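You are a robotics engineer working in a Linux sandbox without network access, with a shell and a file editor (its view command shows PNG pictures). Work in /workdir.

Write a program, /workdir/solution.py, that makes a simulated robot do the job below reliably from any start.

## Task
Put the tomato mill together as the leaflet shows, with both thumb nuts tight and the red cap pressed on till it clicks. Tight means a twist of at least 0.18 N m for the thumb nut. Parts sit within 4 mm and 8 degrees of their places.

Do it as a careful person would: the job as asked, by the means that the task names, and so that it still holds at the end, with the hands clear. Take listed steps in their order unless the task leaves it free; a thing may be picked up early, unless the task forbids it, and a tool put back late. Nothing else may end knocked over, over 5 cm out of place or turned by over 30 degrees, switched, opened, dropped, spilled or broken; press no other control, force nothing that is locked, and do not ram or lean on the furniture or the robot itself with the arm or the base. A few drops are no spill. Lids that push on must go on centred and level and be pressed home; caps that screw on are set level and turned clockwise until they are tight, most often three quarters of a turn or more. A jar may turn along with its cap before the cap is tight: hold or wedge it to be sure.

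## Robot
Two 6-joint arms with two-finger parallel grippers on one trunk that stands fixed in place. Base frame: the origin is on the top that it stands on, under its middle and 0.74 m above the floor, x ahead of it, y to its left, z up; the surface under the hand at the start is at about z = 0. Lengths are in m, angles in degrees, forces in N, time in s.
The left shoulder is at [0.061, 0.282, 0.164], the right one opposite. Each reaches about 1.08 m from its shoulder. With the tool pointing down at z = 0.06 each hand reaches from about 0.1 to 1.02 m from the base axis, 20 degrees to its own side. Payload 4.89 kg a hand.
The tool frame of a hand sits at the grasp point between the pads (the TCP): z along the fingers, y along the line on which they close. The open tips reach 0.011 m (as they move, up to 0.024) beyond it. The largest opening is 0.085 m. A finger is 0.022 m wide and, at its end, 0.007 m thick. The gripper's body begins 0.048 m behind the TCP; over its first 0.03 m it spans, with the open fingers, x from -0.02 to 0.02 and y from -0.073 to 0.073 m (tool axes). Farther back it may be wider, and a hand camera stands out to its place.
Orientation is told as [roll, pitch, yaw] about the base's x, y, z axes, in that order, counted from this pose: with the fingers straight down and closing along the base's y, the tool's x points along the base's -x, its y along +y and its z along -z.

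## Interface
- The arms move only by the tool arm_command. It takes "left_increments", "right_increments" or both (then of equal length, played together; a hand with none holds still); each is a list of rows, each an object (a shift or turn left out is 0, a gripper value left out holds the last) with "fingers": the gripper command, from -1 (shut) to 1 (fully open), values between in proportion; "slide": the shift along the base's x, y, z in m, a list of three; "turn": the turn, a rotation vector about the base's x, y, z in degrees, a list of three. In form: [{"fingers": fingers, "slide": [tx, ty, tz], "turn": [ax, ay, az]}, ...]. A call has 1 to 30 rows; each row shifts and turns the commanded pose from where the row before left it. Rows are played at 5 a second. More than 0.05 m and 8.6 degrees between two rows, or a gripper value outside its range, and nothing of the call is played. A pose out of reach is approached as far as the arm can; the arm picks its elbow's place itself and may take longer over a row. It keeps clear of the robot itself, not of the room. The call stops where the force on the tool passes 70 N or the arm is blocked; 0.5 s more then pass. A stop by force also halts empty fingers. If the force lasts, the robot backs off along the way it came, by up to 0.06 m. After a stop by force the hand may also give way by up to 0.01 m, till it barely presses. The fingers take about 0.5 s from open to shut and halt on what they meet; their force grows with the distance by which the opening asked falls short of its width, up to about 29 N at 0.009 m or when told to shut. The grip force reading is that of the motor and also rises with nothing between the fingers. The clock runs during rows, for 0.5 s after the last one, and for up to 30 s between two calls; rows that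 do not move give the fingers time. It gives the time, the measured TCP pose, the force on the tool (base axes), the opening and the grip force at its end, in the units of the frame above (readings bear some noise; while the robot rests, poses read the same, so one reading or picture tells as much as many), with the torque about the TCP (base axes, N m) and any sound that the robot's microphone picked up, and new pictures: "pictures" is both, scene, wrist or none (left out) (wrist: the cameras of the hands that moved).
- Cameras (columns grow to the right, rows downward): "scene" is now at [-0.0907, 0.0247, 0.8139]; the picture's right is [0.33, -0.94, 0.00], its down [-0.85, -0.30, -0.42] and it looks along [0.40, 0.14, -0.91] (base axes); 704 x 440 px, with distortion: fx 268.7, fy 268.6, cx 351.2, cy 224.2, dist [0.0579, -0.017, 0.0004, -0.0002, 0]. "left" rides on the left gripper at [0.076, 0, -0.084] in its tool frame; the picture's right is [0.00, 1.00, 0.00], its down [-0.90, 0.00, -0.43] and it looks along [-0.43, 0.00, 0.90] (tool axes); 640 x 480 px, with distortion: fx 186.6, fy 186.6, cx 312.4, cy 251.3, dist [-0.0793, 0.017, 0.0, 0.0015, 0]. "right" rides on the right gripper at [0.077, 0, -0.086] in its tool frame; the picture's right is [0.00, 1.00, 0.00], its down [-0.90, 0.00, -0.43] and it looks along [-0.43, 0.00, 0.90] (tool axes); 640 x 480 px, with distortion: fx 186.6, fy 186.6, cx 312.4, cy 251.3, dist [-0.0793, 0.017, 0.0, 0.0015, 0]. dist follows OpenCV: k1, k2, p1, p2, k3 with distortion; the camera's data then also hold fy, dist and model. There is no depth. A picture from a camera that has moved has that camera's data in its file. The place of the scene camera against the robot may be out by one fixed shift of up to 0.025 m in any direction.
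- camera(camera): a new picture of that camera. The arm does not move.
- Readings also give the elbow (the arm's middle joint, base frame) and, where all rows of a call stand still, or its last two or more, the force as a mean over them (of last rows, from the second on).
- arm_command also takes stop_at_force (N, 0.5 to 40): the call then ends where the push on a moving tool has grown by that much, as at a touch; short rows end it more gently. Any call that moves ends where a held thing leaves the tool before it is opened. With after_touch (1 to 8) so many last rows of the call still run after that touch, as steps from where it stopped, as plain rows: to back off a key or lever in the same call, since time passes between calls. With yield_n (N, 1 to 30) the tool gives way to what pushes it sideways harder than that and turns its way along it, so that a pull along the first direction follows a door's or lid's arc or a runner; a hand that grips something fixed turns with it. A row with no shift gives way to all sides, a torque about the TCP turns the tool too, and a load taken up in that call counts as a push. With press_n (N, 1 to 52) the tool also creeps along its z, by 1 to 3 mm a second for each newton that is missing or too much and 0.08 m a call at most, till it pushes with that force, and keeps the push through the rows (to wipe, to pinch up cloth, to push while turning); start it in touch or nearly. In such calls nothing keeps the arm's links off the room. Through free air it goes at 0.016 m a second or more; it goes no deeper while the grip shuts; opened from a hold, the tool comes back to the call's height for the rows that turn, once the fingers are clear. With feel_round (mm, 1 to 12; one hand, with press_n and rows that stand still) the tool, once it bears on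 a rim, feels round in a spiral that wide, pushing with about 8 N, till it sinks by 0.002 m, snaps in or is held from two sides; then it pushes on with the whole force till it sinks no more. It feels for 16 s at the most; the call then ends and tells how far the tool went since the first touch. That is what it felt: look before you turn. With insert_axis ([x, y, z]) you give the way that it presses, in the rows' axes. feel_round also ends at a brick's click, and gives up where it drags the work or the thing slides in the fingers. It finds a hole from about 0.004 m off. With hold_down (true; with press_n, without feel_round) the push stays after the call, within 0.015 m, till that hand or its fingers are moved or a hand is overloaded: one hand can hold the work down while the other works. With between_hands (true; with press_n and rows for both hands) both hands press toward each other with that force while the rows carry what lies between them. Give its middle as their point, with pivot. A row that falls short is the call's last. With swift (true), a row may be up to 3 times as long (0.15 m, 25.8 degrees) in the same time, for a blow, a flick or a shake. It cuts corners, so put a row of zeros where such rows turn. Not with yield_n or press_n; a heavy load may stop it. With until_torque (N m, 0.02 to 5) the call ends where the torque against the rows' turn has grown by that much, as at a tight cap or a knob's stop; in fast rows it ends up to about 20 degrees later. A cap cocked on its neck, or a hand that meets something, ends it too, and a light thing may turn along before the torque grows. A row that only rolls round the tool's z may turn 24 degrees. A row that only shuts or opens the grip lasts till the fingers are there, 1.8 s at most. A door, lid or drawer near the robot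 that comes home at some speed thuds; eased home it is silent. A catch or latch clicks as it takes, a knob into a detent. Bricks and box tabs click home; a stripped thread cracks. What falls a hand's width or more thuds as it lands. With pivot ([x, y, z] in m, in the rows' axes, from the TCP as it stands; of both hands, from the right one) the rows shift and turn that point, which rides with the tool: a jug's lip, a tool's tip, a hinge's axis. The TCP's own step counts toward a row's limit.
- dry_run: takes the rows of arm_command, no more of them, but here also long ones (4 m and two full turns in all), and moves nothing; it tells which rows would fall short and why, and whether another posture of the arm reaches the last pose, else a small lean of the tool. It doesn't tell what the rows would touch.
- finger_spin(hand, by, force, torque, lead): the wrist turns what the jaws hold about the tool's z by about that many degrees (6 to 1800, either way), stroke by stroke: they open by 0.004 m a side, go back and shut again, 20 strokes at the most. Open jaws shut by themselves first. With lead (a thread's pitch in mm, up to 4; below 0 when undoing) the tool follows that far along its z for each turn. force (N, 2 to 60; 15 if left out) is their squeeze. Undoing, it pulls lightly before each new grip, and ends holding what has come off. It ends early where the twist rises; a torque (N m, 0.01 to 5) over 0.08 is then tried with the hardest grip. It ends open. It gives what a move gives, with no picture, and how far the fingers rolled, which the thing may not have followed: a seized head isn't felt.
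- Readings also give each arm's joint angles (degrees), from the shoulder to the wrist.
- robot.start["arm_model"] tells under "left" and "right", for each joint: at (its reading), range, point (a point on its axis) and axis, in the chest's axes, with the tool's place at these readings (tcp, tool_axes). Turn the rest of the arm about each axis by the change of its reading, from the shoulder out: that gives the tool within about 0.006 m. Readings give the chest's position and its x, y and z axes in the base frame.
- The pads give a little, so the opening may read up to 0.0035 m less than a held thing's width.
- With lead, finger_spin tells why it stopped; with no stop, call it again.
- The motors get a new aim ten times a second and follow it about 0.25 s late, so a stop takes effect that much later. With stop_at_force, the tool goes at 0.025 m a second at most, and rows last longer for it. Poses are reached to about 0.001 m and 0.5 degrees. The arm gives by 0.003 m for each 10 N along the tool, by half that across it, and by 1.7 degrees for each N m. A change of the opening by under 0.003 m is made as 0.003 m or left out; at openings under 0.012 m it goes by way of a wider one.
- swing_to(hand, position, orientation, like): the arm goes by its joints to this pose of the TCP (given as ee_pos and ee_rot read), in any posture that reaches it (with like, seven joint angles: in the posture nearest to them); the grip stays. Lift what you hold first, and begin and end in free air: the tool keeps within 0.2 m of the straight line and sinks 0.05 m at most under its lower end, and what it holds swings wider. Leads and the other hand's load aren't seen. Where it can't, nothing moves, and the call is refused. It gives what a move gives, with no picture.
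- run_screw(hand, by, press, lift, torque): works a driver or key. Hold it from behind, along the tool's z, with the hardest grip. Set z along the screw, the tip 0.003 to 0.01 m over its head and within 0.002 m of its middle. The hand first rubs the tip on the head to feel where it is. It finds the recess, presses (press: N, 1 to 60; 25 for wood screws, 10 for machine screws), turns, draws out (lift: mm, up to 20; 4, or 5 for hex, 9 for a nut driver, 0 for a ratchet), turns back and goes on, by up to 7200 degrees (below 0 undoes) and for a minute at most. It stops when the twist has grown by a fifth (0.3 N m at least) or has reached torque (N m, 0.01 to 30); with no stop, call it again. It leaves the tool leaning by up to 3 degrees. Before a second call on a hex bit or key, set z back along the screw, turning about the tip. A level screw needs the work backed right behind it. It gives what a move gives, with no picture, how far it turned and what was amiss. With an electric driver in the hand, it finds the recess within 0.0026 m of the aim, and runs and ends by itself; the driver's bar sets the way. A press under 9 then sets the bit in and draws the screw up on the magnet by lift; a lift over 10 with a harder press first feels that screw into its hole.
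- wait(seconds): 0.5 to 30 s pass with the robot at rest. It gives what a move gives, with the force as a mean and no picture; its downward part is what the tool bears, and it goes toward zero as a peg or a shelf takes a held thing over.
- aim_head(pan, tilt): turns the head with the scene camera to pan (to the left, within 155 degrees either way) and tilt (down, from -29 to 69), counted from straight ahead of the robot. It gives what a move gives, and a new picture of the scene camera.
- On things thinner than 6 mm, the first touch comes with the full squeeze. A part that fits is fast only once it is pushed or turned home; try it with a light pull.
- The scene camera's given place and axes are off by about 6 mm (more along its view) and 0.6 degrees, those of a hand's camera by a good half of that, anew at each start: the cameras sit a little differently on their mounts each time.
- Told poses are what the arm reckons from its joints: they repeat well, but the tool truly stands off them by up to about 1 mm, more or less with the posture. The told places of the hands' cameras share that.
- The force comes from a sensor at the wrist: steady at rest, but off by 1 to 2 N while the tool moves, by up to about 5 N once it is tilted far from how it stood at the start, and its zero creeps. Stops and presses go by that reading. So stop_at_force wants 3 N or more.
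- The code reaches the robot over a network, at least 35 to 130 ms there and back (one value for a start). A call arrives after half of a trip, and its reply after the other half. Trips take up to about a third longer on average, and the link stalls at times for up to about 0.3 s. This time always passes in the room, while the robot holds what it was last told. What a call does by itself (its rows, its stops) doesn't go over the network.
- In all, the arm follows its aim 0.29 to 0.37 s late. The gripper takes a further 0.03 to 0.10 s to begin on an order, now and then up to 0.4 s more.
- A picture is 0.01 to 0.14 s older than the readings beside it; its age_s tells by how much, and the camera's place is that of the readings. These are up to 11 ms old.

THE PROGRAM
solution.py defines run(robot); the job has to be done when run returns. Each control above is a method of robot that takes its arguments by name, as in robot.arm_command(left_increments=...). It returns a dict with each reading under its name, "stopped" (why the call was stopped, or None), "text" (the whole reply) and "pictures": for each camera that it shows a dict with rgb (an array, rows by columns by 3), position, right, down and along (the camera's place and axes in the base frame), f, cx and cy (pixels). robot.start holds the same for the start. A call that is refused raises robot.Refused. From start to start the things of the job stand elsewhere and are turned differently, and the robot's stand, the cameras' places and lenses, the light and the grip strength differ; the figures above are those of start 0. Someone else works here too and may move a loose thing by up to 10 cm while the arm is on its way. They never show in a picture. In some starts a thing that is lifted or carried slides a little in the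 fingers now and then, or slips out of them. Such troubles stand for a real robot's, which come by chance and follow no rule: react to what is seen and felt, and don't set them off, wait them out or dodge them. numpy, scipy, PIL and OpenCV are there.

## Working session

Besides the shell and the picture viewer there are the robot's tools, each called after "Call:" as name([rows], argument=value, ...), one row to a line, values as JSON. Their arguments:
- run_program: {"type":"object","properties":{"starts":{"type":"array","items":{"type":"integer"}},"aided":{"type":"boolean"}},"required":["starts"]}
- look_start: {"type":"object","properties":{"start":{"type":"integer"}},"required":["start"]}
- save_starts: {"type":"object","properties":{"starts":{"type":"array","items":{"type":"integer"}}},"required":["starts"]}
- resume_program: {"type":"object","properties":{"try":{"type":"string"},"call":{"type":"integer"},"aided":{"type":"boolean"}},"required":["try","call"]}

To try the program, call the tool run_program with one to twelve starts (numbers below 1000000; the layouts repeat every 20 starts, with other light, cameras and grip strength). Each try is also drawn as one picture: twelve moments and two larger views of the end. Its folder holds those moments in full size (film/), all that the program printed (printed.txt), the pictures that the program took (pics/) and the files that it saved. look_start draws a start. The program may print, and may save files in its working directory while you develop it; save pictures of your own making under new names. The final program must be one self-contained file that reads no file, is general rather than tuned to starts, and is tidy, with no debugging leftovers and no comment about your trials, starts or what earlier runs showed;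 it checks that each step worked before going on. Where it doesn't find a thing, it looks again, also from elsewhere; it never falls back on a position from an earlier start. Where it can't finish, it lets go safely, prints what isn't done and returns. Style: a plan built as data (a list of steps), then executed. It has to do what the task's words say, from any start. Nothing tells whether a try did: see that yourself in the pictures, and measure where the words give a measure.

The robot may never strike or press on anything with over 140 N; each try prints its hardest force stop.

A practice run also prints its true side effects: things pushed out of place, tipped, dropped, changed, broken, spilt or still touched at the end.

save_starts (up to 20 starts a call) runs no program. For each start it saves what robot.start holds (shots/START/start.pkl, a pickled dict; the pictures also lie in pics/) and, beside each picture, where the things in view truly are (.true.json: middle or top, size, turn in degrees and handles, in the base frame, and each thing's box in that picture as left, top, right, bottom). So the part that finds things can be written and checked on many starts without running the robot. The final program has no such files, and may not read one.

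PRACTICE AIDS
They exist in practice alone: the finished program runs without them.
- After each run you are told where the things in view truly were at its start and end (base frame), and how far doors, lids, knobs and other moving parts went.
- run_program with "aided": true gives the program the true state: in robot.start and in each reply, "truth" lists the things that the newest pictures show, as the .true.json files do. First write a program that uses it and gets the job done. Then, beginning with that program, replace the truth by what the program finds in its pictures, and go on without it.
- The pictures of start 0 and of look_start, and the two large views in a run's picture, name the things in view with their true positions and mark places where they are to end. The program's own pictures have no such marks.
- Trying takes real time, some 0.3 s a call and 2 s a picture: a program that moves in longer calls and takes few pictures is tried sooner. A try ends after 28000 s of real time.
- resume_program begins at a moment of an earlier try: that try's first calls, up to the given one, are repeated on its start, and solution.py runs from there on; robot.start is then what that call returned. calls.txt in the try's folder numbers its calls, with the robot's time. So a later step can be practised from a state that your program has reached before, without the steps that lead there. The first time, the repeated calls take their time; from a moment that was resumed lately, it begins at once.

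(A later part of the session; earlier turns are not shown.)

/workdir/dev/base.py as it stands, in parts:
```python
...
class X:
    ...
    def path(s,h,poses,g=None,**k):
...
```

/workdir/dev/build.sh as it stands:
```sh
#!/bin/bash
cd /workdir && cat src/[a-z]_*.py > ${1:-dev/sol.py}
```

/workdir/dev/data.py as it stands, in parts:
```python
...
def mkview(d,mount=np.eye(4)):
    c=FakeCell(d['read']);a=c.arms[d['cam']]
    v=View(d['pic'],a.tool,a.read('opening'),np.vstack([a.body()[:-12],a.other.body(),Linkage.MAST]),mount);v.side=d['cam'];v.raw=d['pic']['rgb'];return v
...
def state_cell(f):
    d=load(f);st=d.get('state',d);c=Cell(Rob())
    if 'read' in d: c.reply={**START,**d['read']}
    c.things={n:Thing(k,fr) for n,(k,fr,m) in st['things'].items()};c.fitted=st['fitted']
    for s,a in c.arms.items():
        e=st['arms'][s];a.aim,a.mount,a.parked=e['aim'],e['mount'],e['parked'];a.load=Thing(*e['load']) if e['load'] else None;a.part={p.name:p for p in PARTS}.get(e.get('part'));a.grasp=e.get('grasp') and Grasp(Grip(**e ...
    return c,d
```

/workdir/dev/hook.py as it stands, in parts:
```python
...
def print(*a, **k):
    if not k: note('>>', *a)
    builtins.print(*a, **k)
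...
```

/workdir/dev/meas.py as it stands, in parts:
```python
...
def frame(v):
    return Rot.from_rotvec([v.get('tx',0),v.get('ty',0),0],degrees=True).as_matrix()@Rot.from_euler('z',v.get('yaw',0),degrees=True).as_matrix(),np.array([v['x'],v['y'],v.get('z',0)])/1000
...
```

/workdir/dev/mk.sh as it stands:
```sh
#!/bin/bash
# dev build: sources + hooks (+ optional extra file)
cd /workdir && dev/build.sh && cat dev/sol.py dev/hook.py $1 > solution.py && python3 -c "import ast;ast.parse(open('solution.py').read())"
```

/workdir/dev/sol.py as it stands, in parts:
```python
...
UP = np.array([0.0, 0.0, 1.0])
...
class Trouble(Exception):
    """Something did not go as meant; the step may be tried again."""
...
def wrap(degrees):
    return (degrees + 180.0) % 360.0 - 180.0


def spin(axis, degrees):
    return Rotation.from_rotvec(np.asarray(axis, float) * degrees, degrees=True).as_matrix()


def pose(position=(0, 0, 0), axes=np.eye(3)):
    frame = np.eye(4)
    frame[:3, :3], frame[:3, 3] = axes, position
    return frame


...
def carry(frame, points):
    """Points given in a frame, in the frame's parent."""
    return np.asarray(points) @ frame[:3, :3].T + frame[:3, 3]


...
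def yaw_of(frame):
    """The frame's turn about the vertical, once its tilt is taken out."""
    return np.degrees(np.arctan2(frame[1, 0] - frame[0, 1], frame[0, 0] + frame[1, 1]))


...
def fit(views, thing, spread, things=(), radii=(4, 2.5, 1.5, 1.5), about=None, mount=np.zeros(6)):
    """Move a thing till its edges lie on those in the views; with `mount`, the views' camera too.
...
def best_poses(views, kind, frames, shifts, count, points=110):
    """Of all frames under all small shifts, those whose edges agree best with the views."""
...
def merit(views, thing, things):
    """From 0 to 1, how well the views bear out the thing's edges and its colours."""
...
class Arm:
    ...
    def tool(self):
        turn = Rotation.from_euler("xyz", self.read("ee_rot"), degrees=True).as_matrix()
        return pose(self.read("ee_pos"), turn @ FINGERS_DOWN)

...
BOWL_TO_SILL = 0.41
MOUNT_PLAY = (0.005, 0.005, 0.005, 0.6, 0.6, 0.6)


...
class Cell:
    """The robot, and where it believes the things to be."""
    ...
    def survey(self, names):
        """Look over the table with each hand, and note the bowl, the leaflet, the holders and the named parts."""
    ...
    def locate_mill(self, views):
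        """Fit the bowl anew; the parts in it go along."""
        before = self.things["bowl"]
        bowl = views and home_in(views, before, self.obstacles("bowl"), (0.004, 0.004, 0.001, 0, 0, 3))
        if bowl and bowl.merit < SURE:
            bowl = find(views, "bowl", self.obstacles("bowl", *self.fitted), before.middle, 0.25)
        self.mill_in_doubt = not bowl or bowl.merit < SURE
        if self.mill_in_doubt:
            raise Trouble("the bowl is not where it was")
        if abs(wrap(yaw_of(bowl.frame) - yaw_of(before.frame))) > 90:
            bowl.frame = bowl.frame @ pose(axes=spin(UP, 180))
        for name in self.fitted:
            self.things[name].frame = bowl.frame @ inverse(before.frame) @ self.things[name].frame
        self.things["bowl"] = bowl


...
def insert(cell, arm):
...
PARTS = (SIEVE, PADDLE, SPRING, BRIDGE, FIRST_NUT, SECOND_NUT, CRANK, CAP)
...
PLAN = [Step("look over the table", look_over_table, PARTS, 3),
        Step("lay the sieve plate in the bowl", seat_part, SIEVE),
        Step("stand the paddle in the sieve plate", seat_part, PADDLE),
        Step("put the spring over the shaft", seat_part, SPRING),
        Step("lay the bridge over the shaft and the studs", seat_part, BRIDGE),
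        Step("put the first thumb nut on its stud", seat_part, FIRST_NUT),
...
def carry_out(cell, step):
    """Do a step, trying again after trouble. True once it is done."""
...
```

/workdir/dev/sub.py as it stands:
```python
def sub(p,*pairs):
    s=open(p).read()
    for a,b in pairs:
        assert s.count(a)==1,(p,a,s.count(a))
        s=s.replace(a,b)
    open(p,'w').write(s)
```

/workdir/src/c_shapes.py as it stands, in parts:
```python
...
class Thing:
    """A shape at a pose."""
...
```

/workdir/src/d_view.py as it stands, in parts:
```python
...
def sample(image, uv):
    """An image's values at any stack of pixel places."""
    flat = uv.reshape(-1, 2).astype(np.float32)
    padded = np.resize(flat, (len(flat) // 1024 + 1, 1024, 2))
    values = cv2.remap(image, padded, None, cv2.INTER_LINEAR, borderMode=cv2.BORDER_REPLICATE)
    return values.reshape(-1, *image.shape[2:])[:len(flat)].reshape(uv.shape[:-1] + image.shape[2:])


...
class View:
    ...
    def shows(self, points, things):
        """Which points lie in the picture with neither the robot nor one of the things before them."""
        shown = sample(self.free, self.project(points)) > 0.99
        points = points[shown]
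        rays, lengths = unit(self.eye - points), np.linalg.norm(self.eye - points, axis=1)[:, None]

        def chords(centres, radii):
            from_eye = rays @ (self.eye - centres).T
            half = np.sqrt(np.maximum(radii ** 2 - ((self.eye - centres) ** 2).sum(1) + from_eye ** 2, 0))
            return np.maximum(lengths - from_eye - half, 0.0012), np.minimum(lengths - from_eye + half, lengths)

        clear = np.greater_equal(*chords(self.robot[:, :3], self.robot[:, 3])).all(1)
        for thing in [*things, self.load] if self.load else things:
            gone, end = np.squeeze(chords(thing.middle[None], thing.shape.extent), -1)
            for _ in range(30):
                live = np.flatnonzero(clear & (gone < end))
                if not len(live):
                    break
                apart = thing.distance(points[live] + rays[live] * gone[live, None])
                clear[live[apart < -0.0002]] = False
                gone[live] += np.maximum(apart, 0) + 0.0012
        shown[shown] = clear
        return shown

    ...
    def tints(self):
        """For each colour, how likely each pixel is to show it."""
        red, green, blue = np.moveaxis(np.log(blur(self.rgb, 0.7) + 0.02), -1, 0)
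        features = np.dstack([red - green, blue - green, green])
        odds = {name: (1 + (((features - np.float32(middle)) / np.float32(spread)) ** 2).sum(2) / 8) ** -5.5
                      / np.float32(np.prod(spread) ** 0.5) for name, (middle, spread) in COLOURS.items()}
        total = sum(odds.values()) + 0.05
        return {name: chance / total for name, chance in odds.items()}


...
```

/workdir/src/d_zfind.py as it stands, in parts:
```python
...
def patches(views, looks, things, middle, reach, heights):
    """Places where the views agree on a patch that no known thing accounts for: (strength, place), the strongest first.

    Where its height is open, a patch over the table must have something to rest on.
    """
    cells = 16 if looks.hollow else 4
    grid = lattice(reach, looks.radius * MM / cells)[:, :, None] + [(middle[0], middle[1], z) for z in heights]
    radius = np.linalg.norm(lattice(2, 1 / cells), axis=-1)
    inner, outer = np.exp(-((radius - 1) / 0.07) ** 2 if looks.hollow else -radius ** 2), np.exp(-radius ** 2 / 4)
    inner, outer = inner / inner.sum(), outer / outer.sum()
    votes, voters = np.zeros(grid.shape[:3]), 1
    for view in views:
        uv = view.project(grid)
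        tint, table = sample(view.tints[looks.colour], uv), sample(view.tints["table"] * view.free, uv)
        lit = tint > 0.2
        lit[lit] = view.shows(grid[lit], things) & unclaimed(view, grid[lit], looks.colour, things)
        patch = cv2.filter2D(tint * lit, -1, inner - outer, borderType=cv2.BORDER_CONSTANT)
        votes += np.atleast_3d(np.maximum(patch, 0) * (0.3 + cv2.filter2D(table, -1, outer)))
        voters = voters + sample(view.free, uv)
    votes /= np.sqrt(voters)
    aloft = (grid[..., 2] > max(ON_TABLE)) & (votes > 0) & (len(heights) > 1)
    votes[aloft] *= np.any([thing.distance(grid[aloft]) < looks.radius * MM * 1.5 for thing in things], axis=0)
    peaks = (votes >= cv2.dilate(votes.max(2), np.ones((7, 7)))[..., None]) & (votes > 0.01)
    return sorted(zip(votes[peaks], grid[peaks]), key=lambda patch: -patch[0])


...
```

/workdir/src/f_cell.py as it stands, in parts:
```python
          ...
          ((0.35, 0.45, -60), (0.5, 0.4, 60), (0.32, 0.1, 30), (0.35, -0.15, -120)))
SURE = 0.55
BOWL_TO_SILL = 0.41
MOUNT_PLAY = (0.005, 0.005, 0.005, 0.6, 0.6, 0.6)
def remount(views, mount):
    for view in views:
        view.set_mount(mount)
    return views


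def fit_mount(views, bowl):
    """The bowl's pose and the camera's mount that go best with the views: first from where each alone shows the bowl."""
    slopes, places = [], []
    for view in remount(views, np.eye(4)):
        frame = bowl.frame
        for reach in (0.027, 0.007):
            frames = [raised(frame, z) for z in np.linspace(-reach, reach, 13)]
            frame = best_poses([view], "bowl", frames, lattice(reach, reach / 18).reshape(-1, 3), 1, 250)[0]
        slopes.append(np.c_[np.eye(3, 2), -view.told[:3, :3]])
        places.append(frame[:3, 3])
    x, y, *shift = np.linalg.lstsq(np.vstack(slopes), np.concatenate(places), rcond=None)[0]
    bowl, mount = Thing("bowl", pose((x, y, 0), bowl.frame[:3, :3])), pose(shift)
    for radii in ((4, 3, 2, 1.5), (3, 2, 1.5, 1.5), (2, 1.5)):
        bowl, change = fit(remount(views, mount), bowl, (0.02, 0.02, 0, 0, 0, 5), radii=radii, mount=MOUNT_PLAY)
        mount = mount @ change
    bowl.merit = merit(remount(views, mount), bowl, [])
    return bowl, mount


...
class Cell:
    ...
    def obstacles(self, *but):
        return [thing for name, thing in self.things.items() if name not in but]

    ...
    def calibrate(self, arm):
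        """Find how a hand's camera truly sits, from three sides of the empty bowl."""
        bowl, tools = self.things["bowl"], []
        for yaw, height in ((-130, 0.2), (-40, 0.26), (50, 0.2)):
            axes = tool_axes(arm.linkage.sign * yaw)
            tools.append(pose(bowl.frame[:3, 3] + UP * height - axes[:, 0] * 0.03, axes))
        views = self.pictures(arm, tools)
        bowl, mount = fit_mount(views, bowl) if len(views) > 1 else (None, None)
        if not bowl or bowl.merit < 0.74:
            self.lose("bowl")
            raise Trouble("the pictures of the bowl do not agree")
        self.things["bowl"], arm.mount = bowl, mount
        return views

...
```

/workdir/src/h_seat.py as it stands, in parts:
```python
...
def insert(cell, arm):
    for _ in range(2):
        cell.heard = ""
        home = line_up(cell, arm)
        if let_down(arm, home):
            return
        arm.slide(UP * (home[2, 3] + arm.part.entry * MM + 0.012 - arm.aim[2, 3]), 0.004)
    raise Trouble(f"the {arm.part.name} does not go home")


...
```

```bash
cd /workdir; python3 - <<'E'
import sys; sys.path.insert(0,'dev')
from sub import sub
sub('src/f_cell.py',('''def fit_mount(views, bowl):''','''def lug_merit(views, bowl, things=()):
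    return merit(views, Thing("lugs", bowl.frame), [bowl, *things])


def turned_to_lugs(views, bowl, things=()):
    """The bowl turned about its axis to where the views show its lugs, if that is clearly better; its rim cannot tell."""
    frames = [bowl.frame @ pose(axes=spin(UP, yaw)) for yaw in range(-90, 90)]
    turned = Thing("bowl", best_poses(views, "lugs", frames, np.zeros((1, 3)), 1)[0])
    better = lug_merit(views, turned, things) > max(lug_merit(views, bowl, things) + 0.15, LUGS_SEEN)
    return turned if better else bowl


def fit_mount(views, bowl):'''),
("SURE = 0.55\n","SURE, LUGS_SEEN = 0.55, 0.45\n"),
("""        mount = mount @ change
    bowl.merit = merit(remount(views, mount), bowl, [])
""","""        mount = mount @ change
        bowl = turned_to_lugs(remount(views, mount), bowl)
    bowl.merit = merit(views, bowl, [])
"""),
("if not bowl or bowl.merit < 0.74:","if not bowl or bowl.merit < 0.74 or lug_merit(views, bowl) < LUGS_SEEN:"))
E
dev/build.sh; cd dev; cat > t_lugs2.py <<'E'
from replay import *
from multiprocessing import Pool
def one(run):
    rows=[]
    for f in sorted(glob.glob(f'/workdir/runs/{run}/s0*.pkl'))[12:]:
        c,d=state_cell(f);a=c.arms[d['cam']];b=c.things['bowl']
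        if np.linalg.norm((a.tool-b.frame)[:2,3])>.14 or a.tool[2,3]<.1: continue
        v=mkview(d,a.mount);v.load=a.held;ob=c.obstacles('bowl')
        t=time.time()
        fr=[b.frame@pose(axes=spin(UP,y)) for y in range(-90,90)]
        tu=Thing('bowl',best_poses([v],'lugs',fr,np.zeros((1,3)),1)[0])
        rows.append((len(c.fitted),bool(a.load),wrap(yaw_of(tu.frame)-yaw_of(b.frame)),lug_merit([v],b,ob),lug_merit([v],tu,ob),time.time()-t,f[-24:]))
    return rows
if __name__=='__main__':
    rs=[os.path.basename(p) for a in sys.argv[1:] for p in sorted(glob.glob('/workdir/runs/%s*'%a))]
    with Pool(2) as p: R=sum(p.map(one,rs),[])
    for n in range(9):
        for ld in (False,True):
            r=[x for x in R if x[0]==n and x[1]==ld]
            if r:
                A=np.array([x[2:6] for x in r]);far=np.abs(A[:,0])>1.5
                print(n,ld,len(r),'cur',np.round(np.percentile(A[:,1],[0,10,50]),2),'far',far.sum(),'max far merit %.2f'%(A[far,2].max() if far.any() else 0),'fires',sum(A[:,2]>np.maximum(A[:,1]+.15,.45)),'t %.2f'%A[:,3].mean())
    print([x for x in R if x[4]>max(x[3]+.15,.45)])
E
time python3 t_lugs2.py 031 030; python3 replay.py 032_start126 032_start131 | grep after
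```

```text
0 False 24 cur [0.03 0.69 0.74] far 1 max far merit 0.71 fires 1 t 0.28
0 True 48 cur [0.07 0.42 0.65] far 3 max far merit 0.66 fires 2 t 0.28
1 False 24 cur [0.38 0.63 0.69] far 1 max far merit 0.77 fires 1 t 0.28
1 True 52 cur [0.2  0.61 0.7 ] far 2 max far merit 0.71 fires 2 t 0.29
2 False 24 cur [0.65 0.71 0.75] far 0 max far merit 0.00 fires 0 t 0.29
2 True 48 cur [0.39 0.59 0.74] far 0 max far merit 0.00 fires 0 t 0.28
3 False 24 cur [0.14 0.2  0.3 ] far 0 max far merit 0.00 fires 0 t 0.30
3 True 56 cur [0.   0.   0.23] far 28 max far merit 0.15 fires 1 t 0.29
4 False 24 cur [0.14 0.23 0.43] far 18 max far merit 0.18 fires 0 t 0.29
4 True 48 cur [0.11 0.16 0.54] far 19 max far merit 0.52 fires 0 t 0.29
5 False 50 cur [-0.    0.13  0.39] far 30 max far merit 0.09 fires 0 t 0.29
5 True 48 cur [0.2  0.34 0.5 ] far 16 max far merit 0.20 fires 1 t 0.29
6 False 48 cur [0.01 0.07 0.21] far 19 max far merit 0.20 fires 0 t 0.29
6 True 48 cur [-0.01  0.02  0.16] far 5 max far merit 0.14 fires 0 t 0.29
7 False 25 cur [0.   0.03 0.33] far 16 max far merit 0.06 fires 0 t 0.29
7 True 48 cur [0.   0.09 0.32] far 32 max far merit 0.22 fires 0 t 0.29
8 False 96 cur [0.12 0.19 0.27] far 67 max far merit 0.06 fires 0 t 0.29
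[(5, True, np.float64(1.0), np.float64(0.419339021522062), np.float64(0.6059652859955333), 0.2847158908843994, 's/031_start115/s0169.pkl'), (3, True, np.float64(1.0), np.float64(0.5794750055958645), np.float64(0.7347694072966257), 0.27396726608276367, 's/031_start121/s0142.pkl'), (0, True, np.float64(3.0), np.float64(0.1469612206412378), np.float64(0.6572275458648636), 0.2852315902709961, 's/030_start111/s0050.pkl'), (0, True, np.float64(3.0), np.float64(0.07099436462795271), np.float64(0.643699177878598), 0.2794649600982666, 's/030_start111/s0053.pkl'), (0, False, np.float64(4.0), np.float64(0.033828203140812536), np.float64(0.7118570720814263), 0.2807331085205078, 's/030_start111/s0060.pkl'), (1, True, np.float64(3.0), np.float64(0.19733097336999564), np.float64(0.7107831928600474), 0.29631733894348145, 's/030_start111/s0070.pkl'), (1, True, np.float64(2.0), np.float64(0.258751175801997), np.float64(0.6992139679691526), 0.2854804992675781, 's/030_start111/s0073.pkl'), (1, False, np.float64(2.0), np.float64(0.38254074521975157), np.float64(0.7728098271138613), 0.2798428535461426, 's/030_start111/s0080.pkl')]
 after right [290.1  49.8   0. ] yaw -90.5 m0.86
 after left [290.   50.4   0. ] yaw -90.0 m0.86
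 after right [344.9 150.4   0. ] yaw -93.5 m0.87
 after left [345.4 150.    0. ] yaw -93.2 m0.85
real	1m56.117s
user	3m37.962s
sys	0m6.388s
```

```bash
cd /workdir; python3 - <<'E'
import sys; sys.path.insert(0,'dev')
from sub import sub
sub('src/f_cell.py',("    return turned if better else bowl\n","    return fit(views, turned, MILL_PLAY, things)[0] if better else bowl\n"),
("MOUNT_PLAY = (0.005, 0.005, 0.005, 0.6, 0.6, 0.6)\n","MOUNT_PLAY, MILL_PLAY = (0.005, 0.005, 0.005, 0.6, 0.6, 0.6), (0.004, 0.004, 0.001, 0, 0, 3)\n"),
("""self.obstacles("bowl"), (0.004, 0.004, 0.001, 0, 0, 3))""","""self.obstacles("bowl"), MILL_PLAY)"""),
("""            raise Trouble("the bowl is not where it was")
""","""            raise Trouble("the bowl is not where it was")
        if "bridge" not in self.fitted:
            bowl = turned_to_lugs(views, bowl, self.obstacles("bowl"))
"""))
E
dev/build.sh; grep -h "^\[[0-9]*\] sink" runs/03[01]*/trace.txt | sed 's/.*sink \(.*\) short \([-0-9.]*\) .*/\1,\2/' | python3 -c "
import sys,collections,numpy as np
d=collections.defaultdict(list)
for l in sys.stdin:
    a,b=l.strip().split(',');d[a].append(float(b))
for k,v in d.items():
    v=np.array(v);print(k,len(v),np.percentile(v[v<4],[0,10,50,90,100]),np.sort(v[v>=4]))
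"; cd dev; cat > t_mem.py <<'E'
from replay import *
import resource,tracemalloc
print('base',resource.getrusage(0).ru_maxrss/1e3)
tracemalloc.start()
import sol
for name in ['patches','best_poses','fit','merit']:
    def wrapf(f,name):
        def g(*a,**k):
            c0,_=tracemalloc.get_traced_memory();tracemalloc.reset_peak();r=f(*a,**k);c1,p=tracemalloc.get_traced_memory()
            if p-c0>25e6: print(name,a[1] if isinstance(a[1],str) else '', 'before %.0f peak %.0f after %.0f'%(c0/1e6,p/1e6,c1/1e6))
            return r
        return g
    setattr(sol,name,wrapf(getattr(sol,name),name))
c,vs=survey('032_start129')
print(tracemalloc.get_traced_memory(),resource.getrusage(0).ru_maxrss/1e3,'MB')
E
python3 t_mem.py; python3 -c "
import resource,numpy,cv2;print(resource.getrusage(0).ru_maxrss/1e3)
import sol;print(resource.getrusage(0).ru_maxrss/1e3)"
```

```text
sieve 24 [-0.4 -0.1  0.2  0.5  0.7] []
paddle 52 [-1.1  -0.8  -0.4  -0.03  0.3 ] [ 4.2  4.3  4.3  4.3  4.4  4.4  4.4  4.5  4.6  4.6  4.6  4.7  4.8  5.3
  5.3  5.4  5.4  5.4  5.4  5.5  5.5  5.5  5.5  5.5  5.5  5.6 14.9 15.4]
spring 31 [-2.6  -1.67 -1.1  -0.33 -0.2 ] [44.1 44.3 44.6 44.7 44.7 44.7 45.8]
bridge 98 [-3.8  -0.24  0.6   3.4   3.6 ] [ 4.   4.   4.   4.1  4.1  4.2  4.3  4.3  4.3  4.3  4.4  4.5  4.7  4.7
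  4.8  4.8  4.8  4.8  4.9  5.   5.1  5.1  5.2  5.2  5.3  7.6 12.4 12.4
 12.5 12.5 12.5 12.6 12.6 12.6 12.6 12.7 12.7 12.7 12.7 12.7 12.7 12.8
 12.8 12.8 12.8 12.8 12.8 12.8 12.9 13.3 13.3 13.4 13.4 17.1 17.1 17.1
 17.2 17.2 17.4 17.5 28.4]
first nut 24 [-2.5  -0.61  0.1   0.9   1.1 ] []
second nut 30 [-1.4   0.    0.6   1.46  3.5 ] [ 4.7  5.   5.   5.  10.7]
crank 31 [-1.3   0.18  1.6   2.8   2.9 ] [11.9]
cap 31 [-1.1  -0.47 -0.05  0.51  0.7 ] [6.4 6.8 6.9 7.  7.4 7.6 7.9]
base 86.648
patches  before 86 peak 133 after 111
best_poses bowl before 111 peak 149 after 126
 before [340.9  94.9   0. ] yaw -89.9 m0.68 leaflet [562.3  50.4   0. ] yaw -102.5 m0.73
best_poses bowl before 126 peak 153 after 131
best_poses bowl before 131 peak 158 after 136
best_poses bowl before 136 peak 163 after 141
merit  before 141 peak 184 after 167
 after right [338.8  99.4   0. ] yaw -90.0 m0.86
 before [338.8  99.4   0. ] yaw -90.0 m0.86 leaflet [562.3  50.4   0. ] yaw -102.5 m0.73
best_poses bowl before 167 peak 194 after 172
best_poses bowl before 172 peak 199 after 177
best_poses bowl before 177 peak 204 after 182
merit  before 182 peak 225 after 207
 after left [340.1 100.    0. ] yaw -90.0 m0.83
patches  before 207 peak 250 after 233
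best_poses leaflet before 233 peak 263 after 238
best_poses bridge before 238 peak 266 after 243
best_poses paddle before 243 peak 271 after 248
patches  before 248 peak 355 after 248
patches  before 248 peak 355 after 248
patches  before 248 peak 355 after 248
patches  before 248 peak 355 after 248
(247945222, 249266210) 455.496 MB
43.792
81.34
```

```bash
cd /workdir; grep -n "tints\|glare" src/*.py
```

```text
src/d_view.py:58:        self.glare = (picture["rgb"].min(2) > 215).astype(np.float32)
src/d_view.py:151:    def tints(self):
src/d_zfind.py:82:        tint, table = sample(view.tints[looks.colour], uv), sample(view.tints["table"] * view.free, uv)
src/d_zfind.py:113:    edges, tints = [], []
src/d_zfind.py:122:            tints.append(np.maximum(sample(view.tints[name], uv), sample(view.glare, uv) * (name in ("brass", "pale"))))
src/d_zfind.py:123:    edges, tints = np.concatenate(edges), np.concatenate(tints)
src/d_zfind.py:125:    return edges.sum() / max(len(edges), 0.3 * full) * min(1.0, 0.55 + 0.6 * tints.sum() / (len(tints) + 1))
```

```bash
cd /workdir; python3 - <<'E'
import sys; sys.path.insert(0,'dev')
from sub import sub
sub('src/d_view.py',("""        self.glare = (picture["rgb"].min(2) > 215).astype(np.float32)
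""","""        self.glare = (picture["rgb"].min(2) > 215) * np.uint8(255)
"""),
("""For each colour, how likely each pixel is to show it.""","""For each colour, how likely each pixel is to show it, from 0 to 255."""),
("""        return {name: chance / total for name, chance in odds.items()}
""","""        return {name: np.uint8(255 * chance / total + 0.5) for name, chance in odds.items()}

    def tint(self, colour, uv):
        return sample(self.tints[colour], uv) / np.float32(255)
"""),
("""        clear = np.greater_equal(*chords(self.robot[:, :3], self.robot[:, 3])).all(1)
""","""        clear = np.ones(len(points), bool)
        for balls in np.array_split(self.robot, 6):
            clear &= np.greater_equal(*chords(balls[:, :3], balls[:, 3])).all(1)
"""))
sub('src/d_zfind.py',("""        tint, table = sample(view.tints[looks.colour], uv), sample(view.tints["table"] * view.free, uv)
""","""        free = sample(view.free, uv)
        tint, table = view.tint(looks.colour, uv), view.tint("table", uv) * free
"""),("voters = voters + sample(view.free, uv)","voters = voters + free"),
("""np.maximum(sample(view.tints[name], uv), sample(view.glare, uv) * (name in ("brass", "pale"))))""",
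"""np.maximum(view.tint(name, uv), sample(view.glare, uv) / 255 * (name in ("brass", "pale"))))"""))
E
dev/build.sh; cd dev; python3 t_mem.py | tail -12; python3 replay.py 032_start129 032_start126
```

```text
best_poses bowl before 127 peak 154 after 132
merit  before 132 peak 158 after 138
 after left [340.1 100.    0. ] yaw -90.0 m0.83
patches  before 138 peak 165 after 145
best_poses leaflet before 145 peak 175 after 150
best_poses bridge before 150 peak 178 after 155
best_poses paddle before 155 peak 182 after 160
patches  before 159 peak 185 after 159
patches  before 159 peak 185 after 160
patches  before 159 peak 185 after 160
patches  before 159 peak 185 after 160
(159479323, 159785549) 296.332 MB
032_start129
 before [340.9  94.9   0. ] yaw -89.9 m0.68 leaflet [562.3  50.4   0. ] yaw -102.5 m0.73
 after right [338.8  99.4   0. ] yaw -90.0 m0.86
 before [338.8  99.4   0. ] yaw -90.0 m0.86 leaflet [562.3  50.4   0. ] yaw -102.5 m0.73
 after left [340.1 100.    0. ] yaw -90.0 m0.83
   bowl [340.1 100.    0. ] yaw -90.0 m0.83
   leaflet [561.1  49.5   0. ] yaw -102.5 m0.74
   bridge [329.5 -83.1  13.5] yaw 17.0 m0.76
   bridge holder [329.5 -83.1   0. ] yaw 17.0 m0.00
   sieve [148.8 288.1   0. ] yaw 0.0 m0.74
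   crank [ 122.1 -226.1    0. ] yaw 72.6 m0.61
   spring [305.4 305.1   0. ] yaw 0.0 m0.84
   cap [205.7 441.4   0. ] yaw 0.0 m0.65
   paddle [375.4 496.8   0.5] yaw 11.5 m0.43
   first nut [ 344.6 -265.1    0. ] yaw 0.0 m0.48
   second nut [ 433.4 -212.8    0. ] yaw 0.0 m0.43
   paddle holder [434.5 305.1   0. ] yaw 0.0 m0.62
31.526357173919678 s 293.592 MB
032_start126
 before [295.8  44.3   0. ] yaw -149.6 m0.50 leaflet [549.4 145.6   0. ] yaw -94.4 m0.71
 after right [290.1  49.8  -0. ] yaw -90.5 m0.86
 before [290.1  49.8  -0. ] yaw -90.5 m0.86 leaflet [549.4 145.6   0. ] yaw -94.4 m0.71
 after left [290.   50.4   0. ] yaw -90.0 m0.86
   bowl [290.   50.4   0. ] yaw -90.0 m0.86
   leaflet [550.3 153.7   0. ] yaw -94.2 m0.81
   bridge [ 314.1 -126.2   12.2] yaw -1.4 m0.78
   bridge holder [ 314.1 -126.2    0. ] yaw -1.4 m0.00
   sieve [ 82.4 250.6   0. ] yaw 0.0 m0.78
   crank [ 204.8 -442.3    0. ] yaw 31.6 m0.56
   spring [222.7 376.    0. ] yaw 0.0 m0.75
   first nut [ 260.5 -203.     0. ] yaw 0.0 m0.61
   cap [388.2 364.7   0. ] yaw 0.0 m0.65
   paddle [4.527e+02 1.276e+02 1.000e-01] yaw 171.7 m0.51
   second nut [ 307.  -288.5    0. ] yaw 0.0 m0.47
   paddle holder [386.5 254.2   0. ] yaw 0.0 m0.60
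30.321035623550415 s 451.32 MB
```

```bash
cd /workdir; python3 - <<'E'
import sys; sys.path.insert(0,'dev')
from sub import sub
sub('src/h_seat.py',("""    raise Trouble(f"the {arm.part.name} does not go home")""","""    cell.mill_in_doubt = True
    raise Trouble(f"the {arm.part.name} does not go home")"""))
E
cat > dev/x_survey.py <<'E'

_NAMES={'sieve plate':'sieve','mill paddle':'paddle','coil spring':'spring','mill bridge':'bridge','mill crank':'crank','thumb nut':'nut','crank cap':'cap','mill bowl':'bowl','paddle holder':'paddle holder','bridge holder':'bridge holder','leaflet':'leaflet'}
_T={}
_call2=Cell.call
def _call3(self,name,**k):
    r=_call2(self,name,**k)
    for t in r.get('truth') or []: _T[(t['name'],tuple(np.round(t['centre'],2)))]=t
    return r
Cell.call=_call3
def run(robot):
    import resource
    cell=Cell(robot);ok=carry_out(cell,PLAN[0]);out=[]
    for n in ['bowl','leaflet','bridge holder','paddle holder']+[p.name for p in PARTS]:
        g=cell.things.get(n)
        if not g: out.append(n+' NONE');continue
        c=g.frame[:3,3]
        if n=='leaflet': c=carry(g.frame,(0,.093,0))
        if n=='crank': c=carry(g.frame,(.034,0,0))
        if n=='paddle': c=carry(g.frame,(0,0,.045))
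        tt=[t for t in _T.values() if _NAMES[t['name']]==g.kind]
        if not tt: out.append(n+' ?');continue
        t=min(tt,key=lambda t:np.linalg.norm(np.array(t['centre'][:2])-c[:2]))
        e=np.linalg.norm(np.array(t['centre'][:2])-c[:2])*1e3;dy=wrap(yaw_of(g.frame)-t['yaw'])*(n in('bowl','leaflet','bridge','crank','paddle'))
        if n in('bowl','bridge'): dy=wrap(2*dy)/2
        if n=='bowl' or e>(15 if n=='leaflet' else 6) or abs(dy)>8: out.append('%s %.1fmm %.1fdeg m%.2f'%(n,e,dy,g.merit))
    print('CHECK',ok,'; '.join(out),'| %.0f MB'%(resource.getrusage(0).ru_maxrss/1e3))
E
dev/mk.sh dev/x_survey.py
```

```text
(no output)
```

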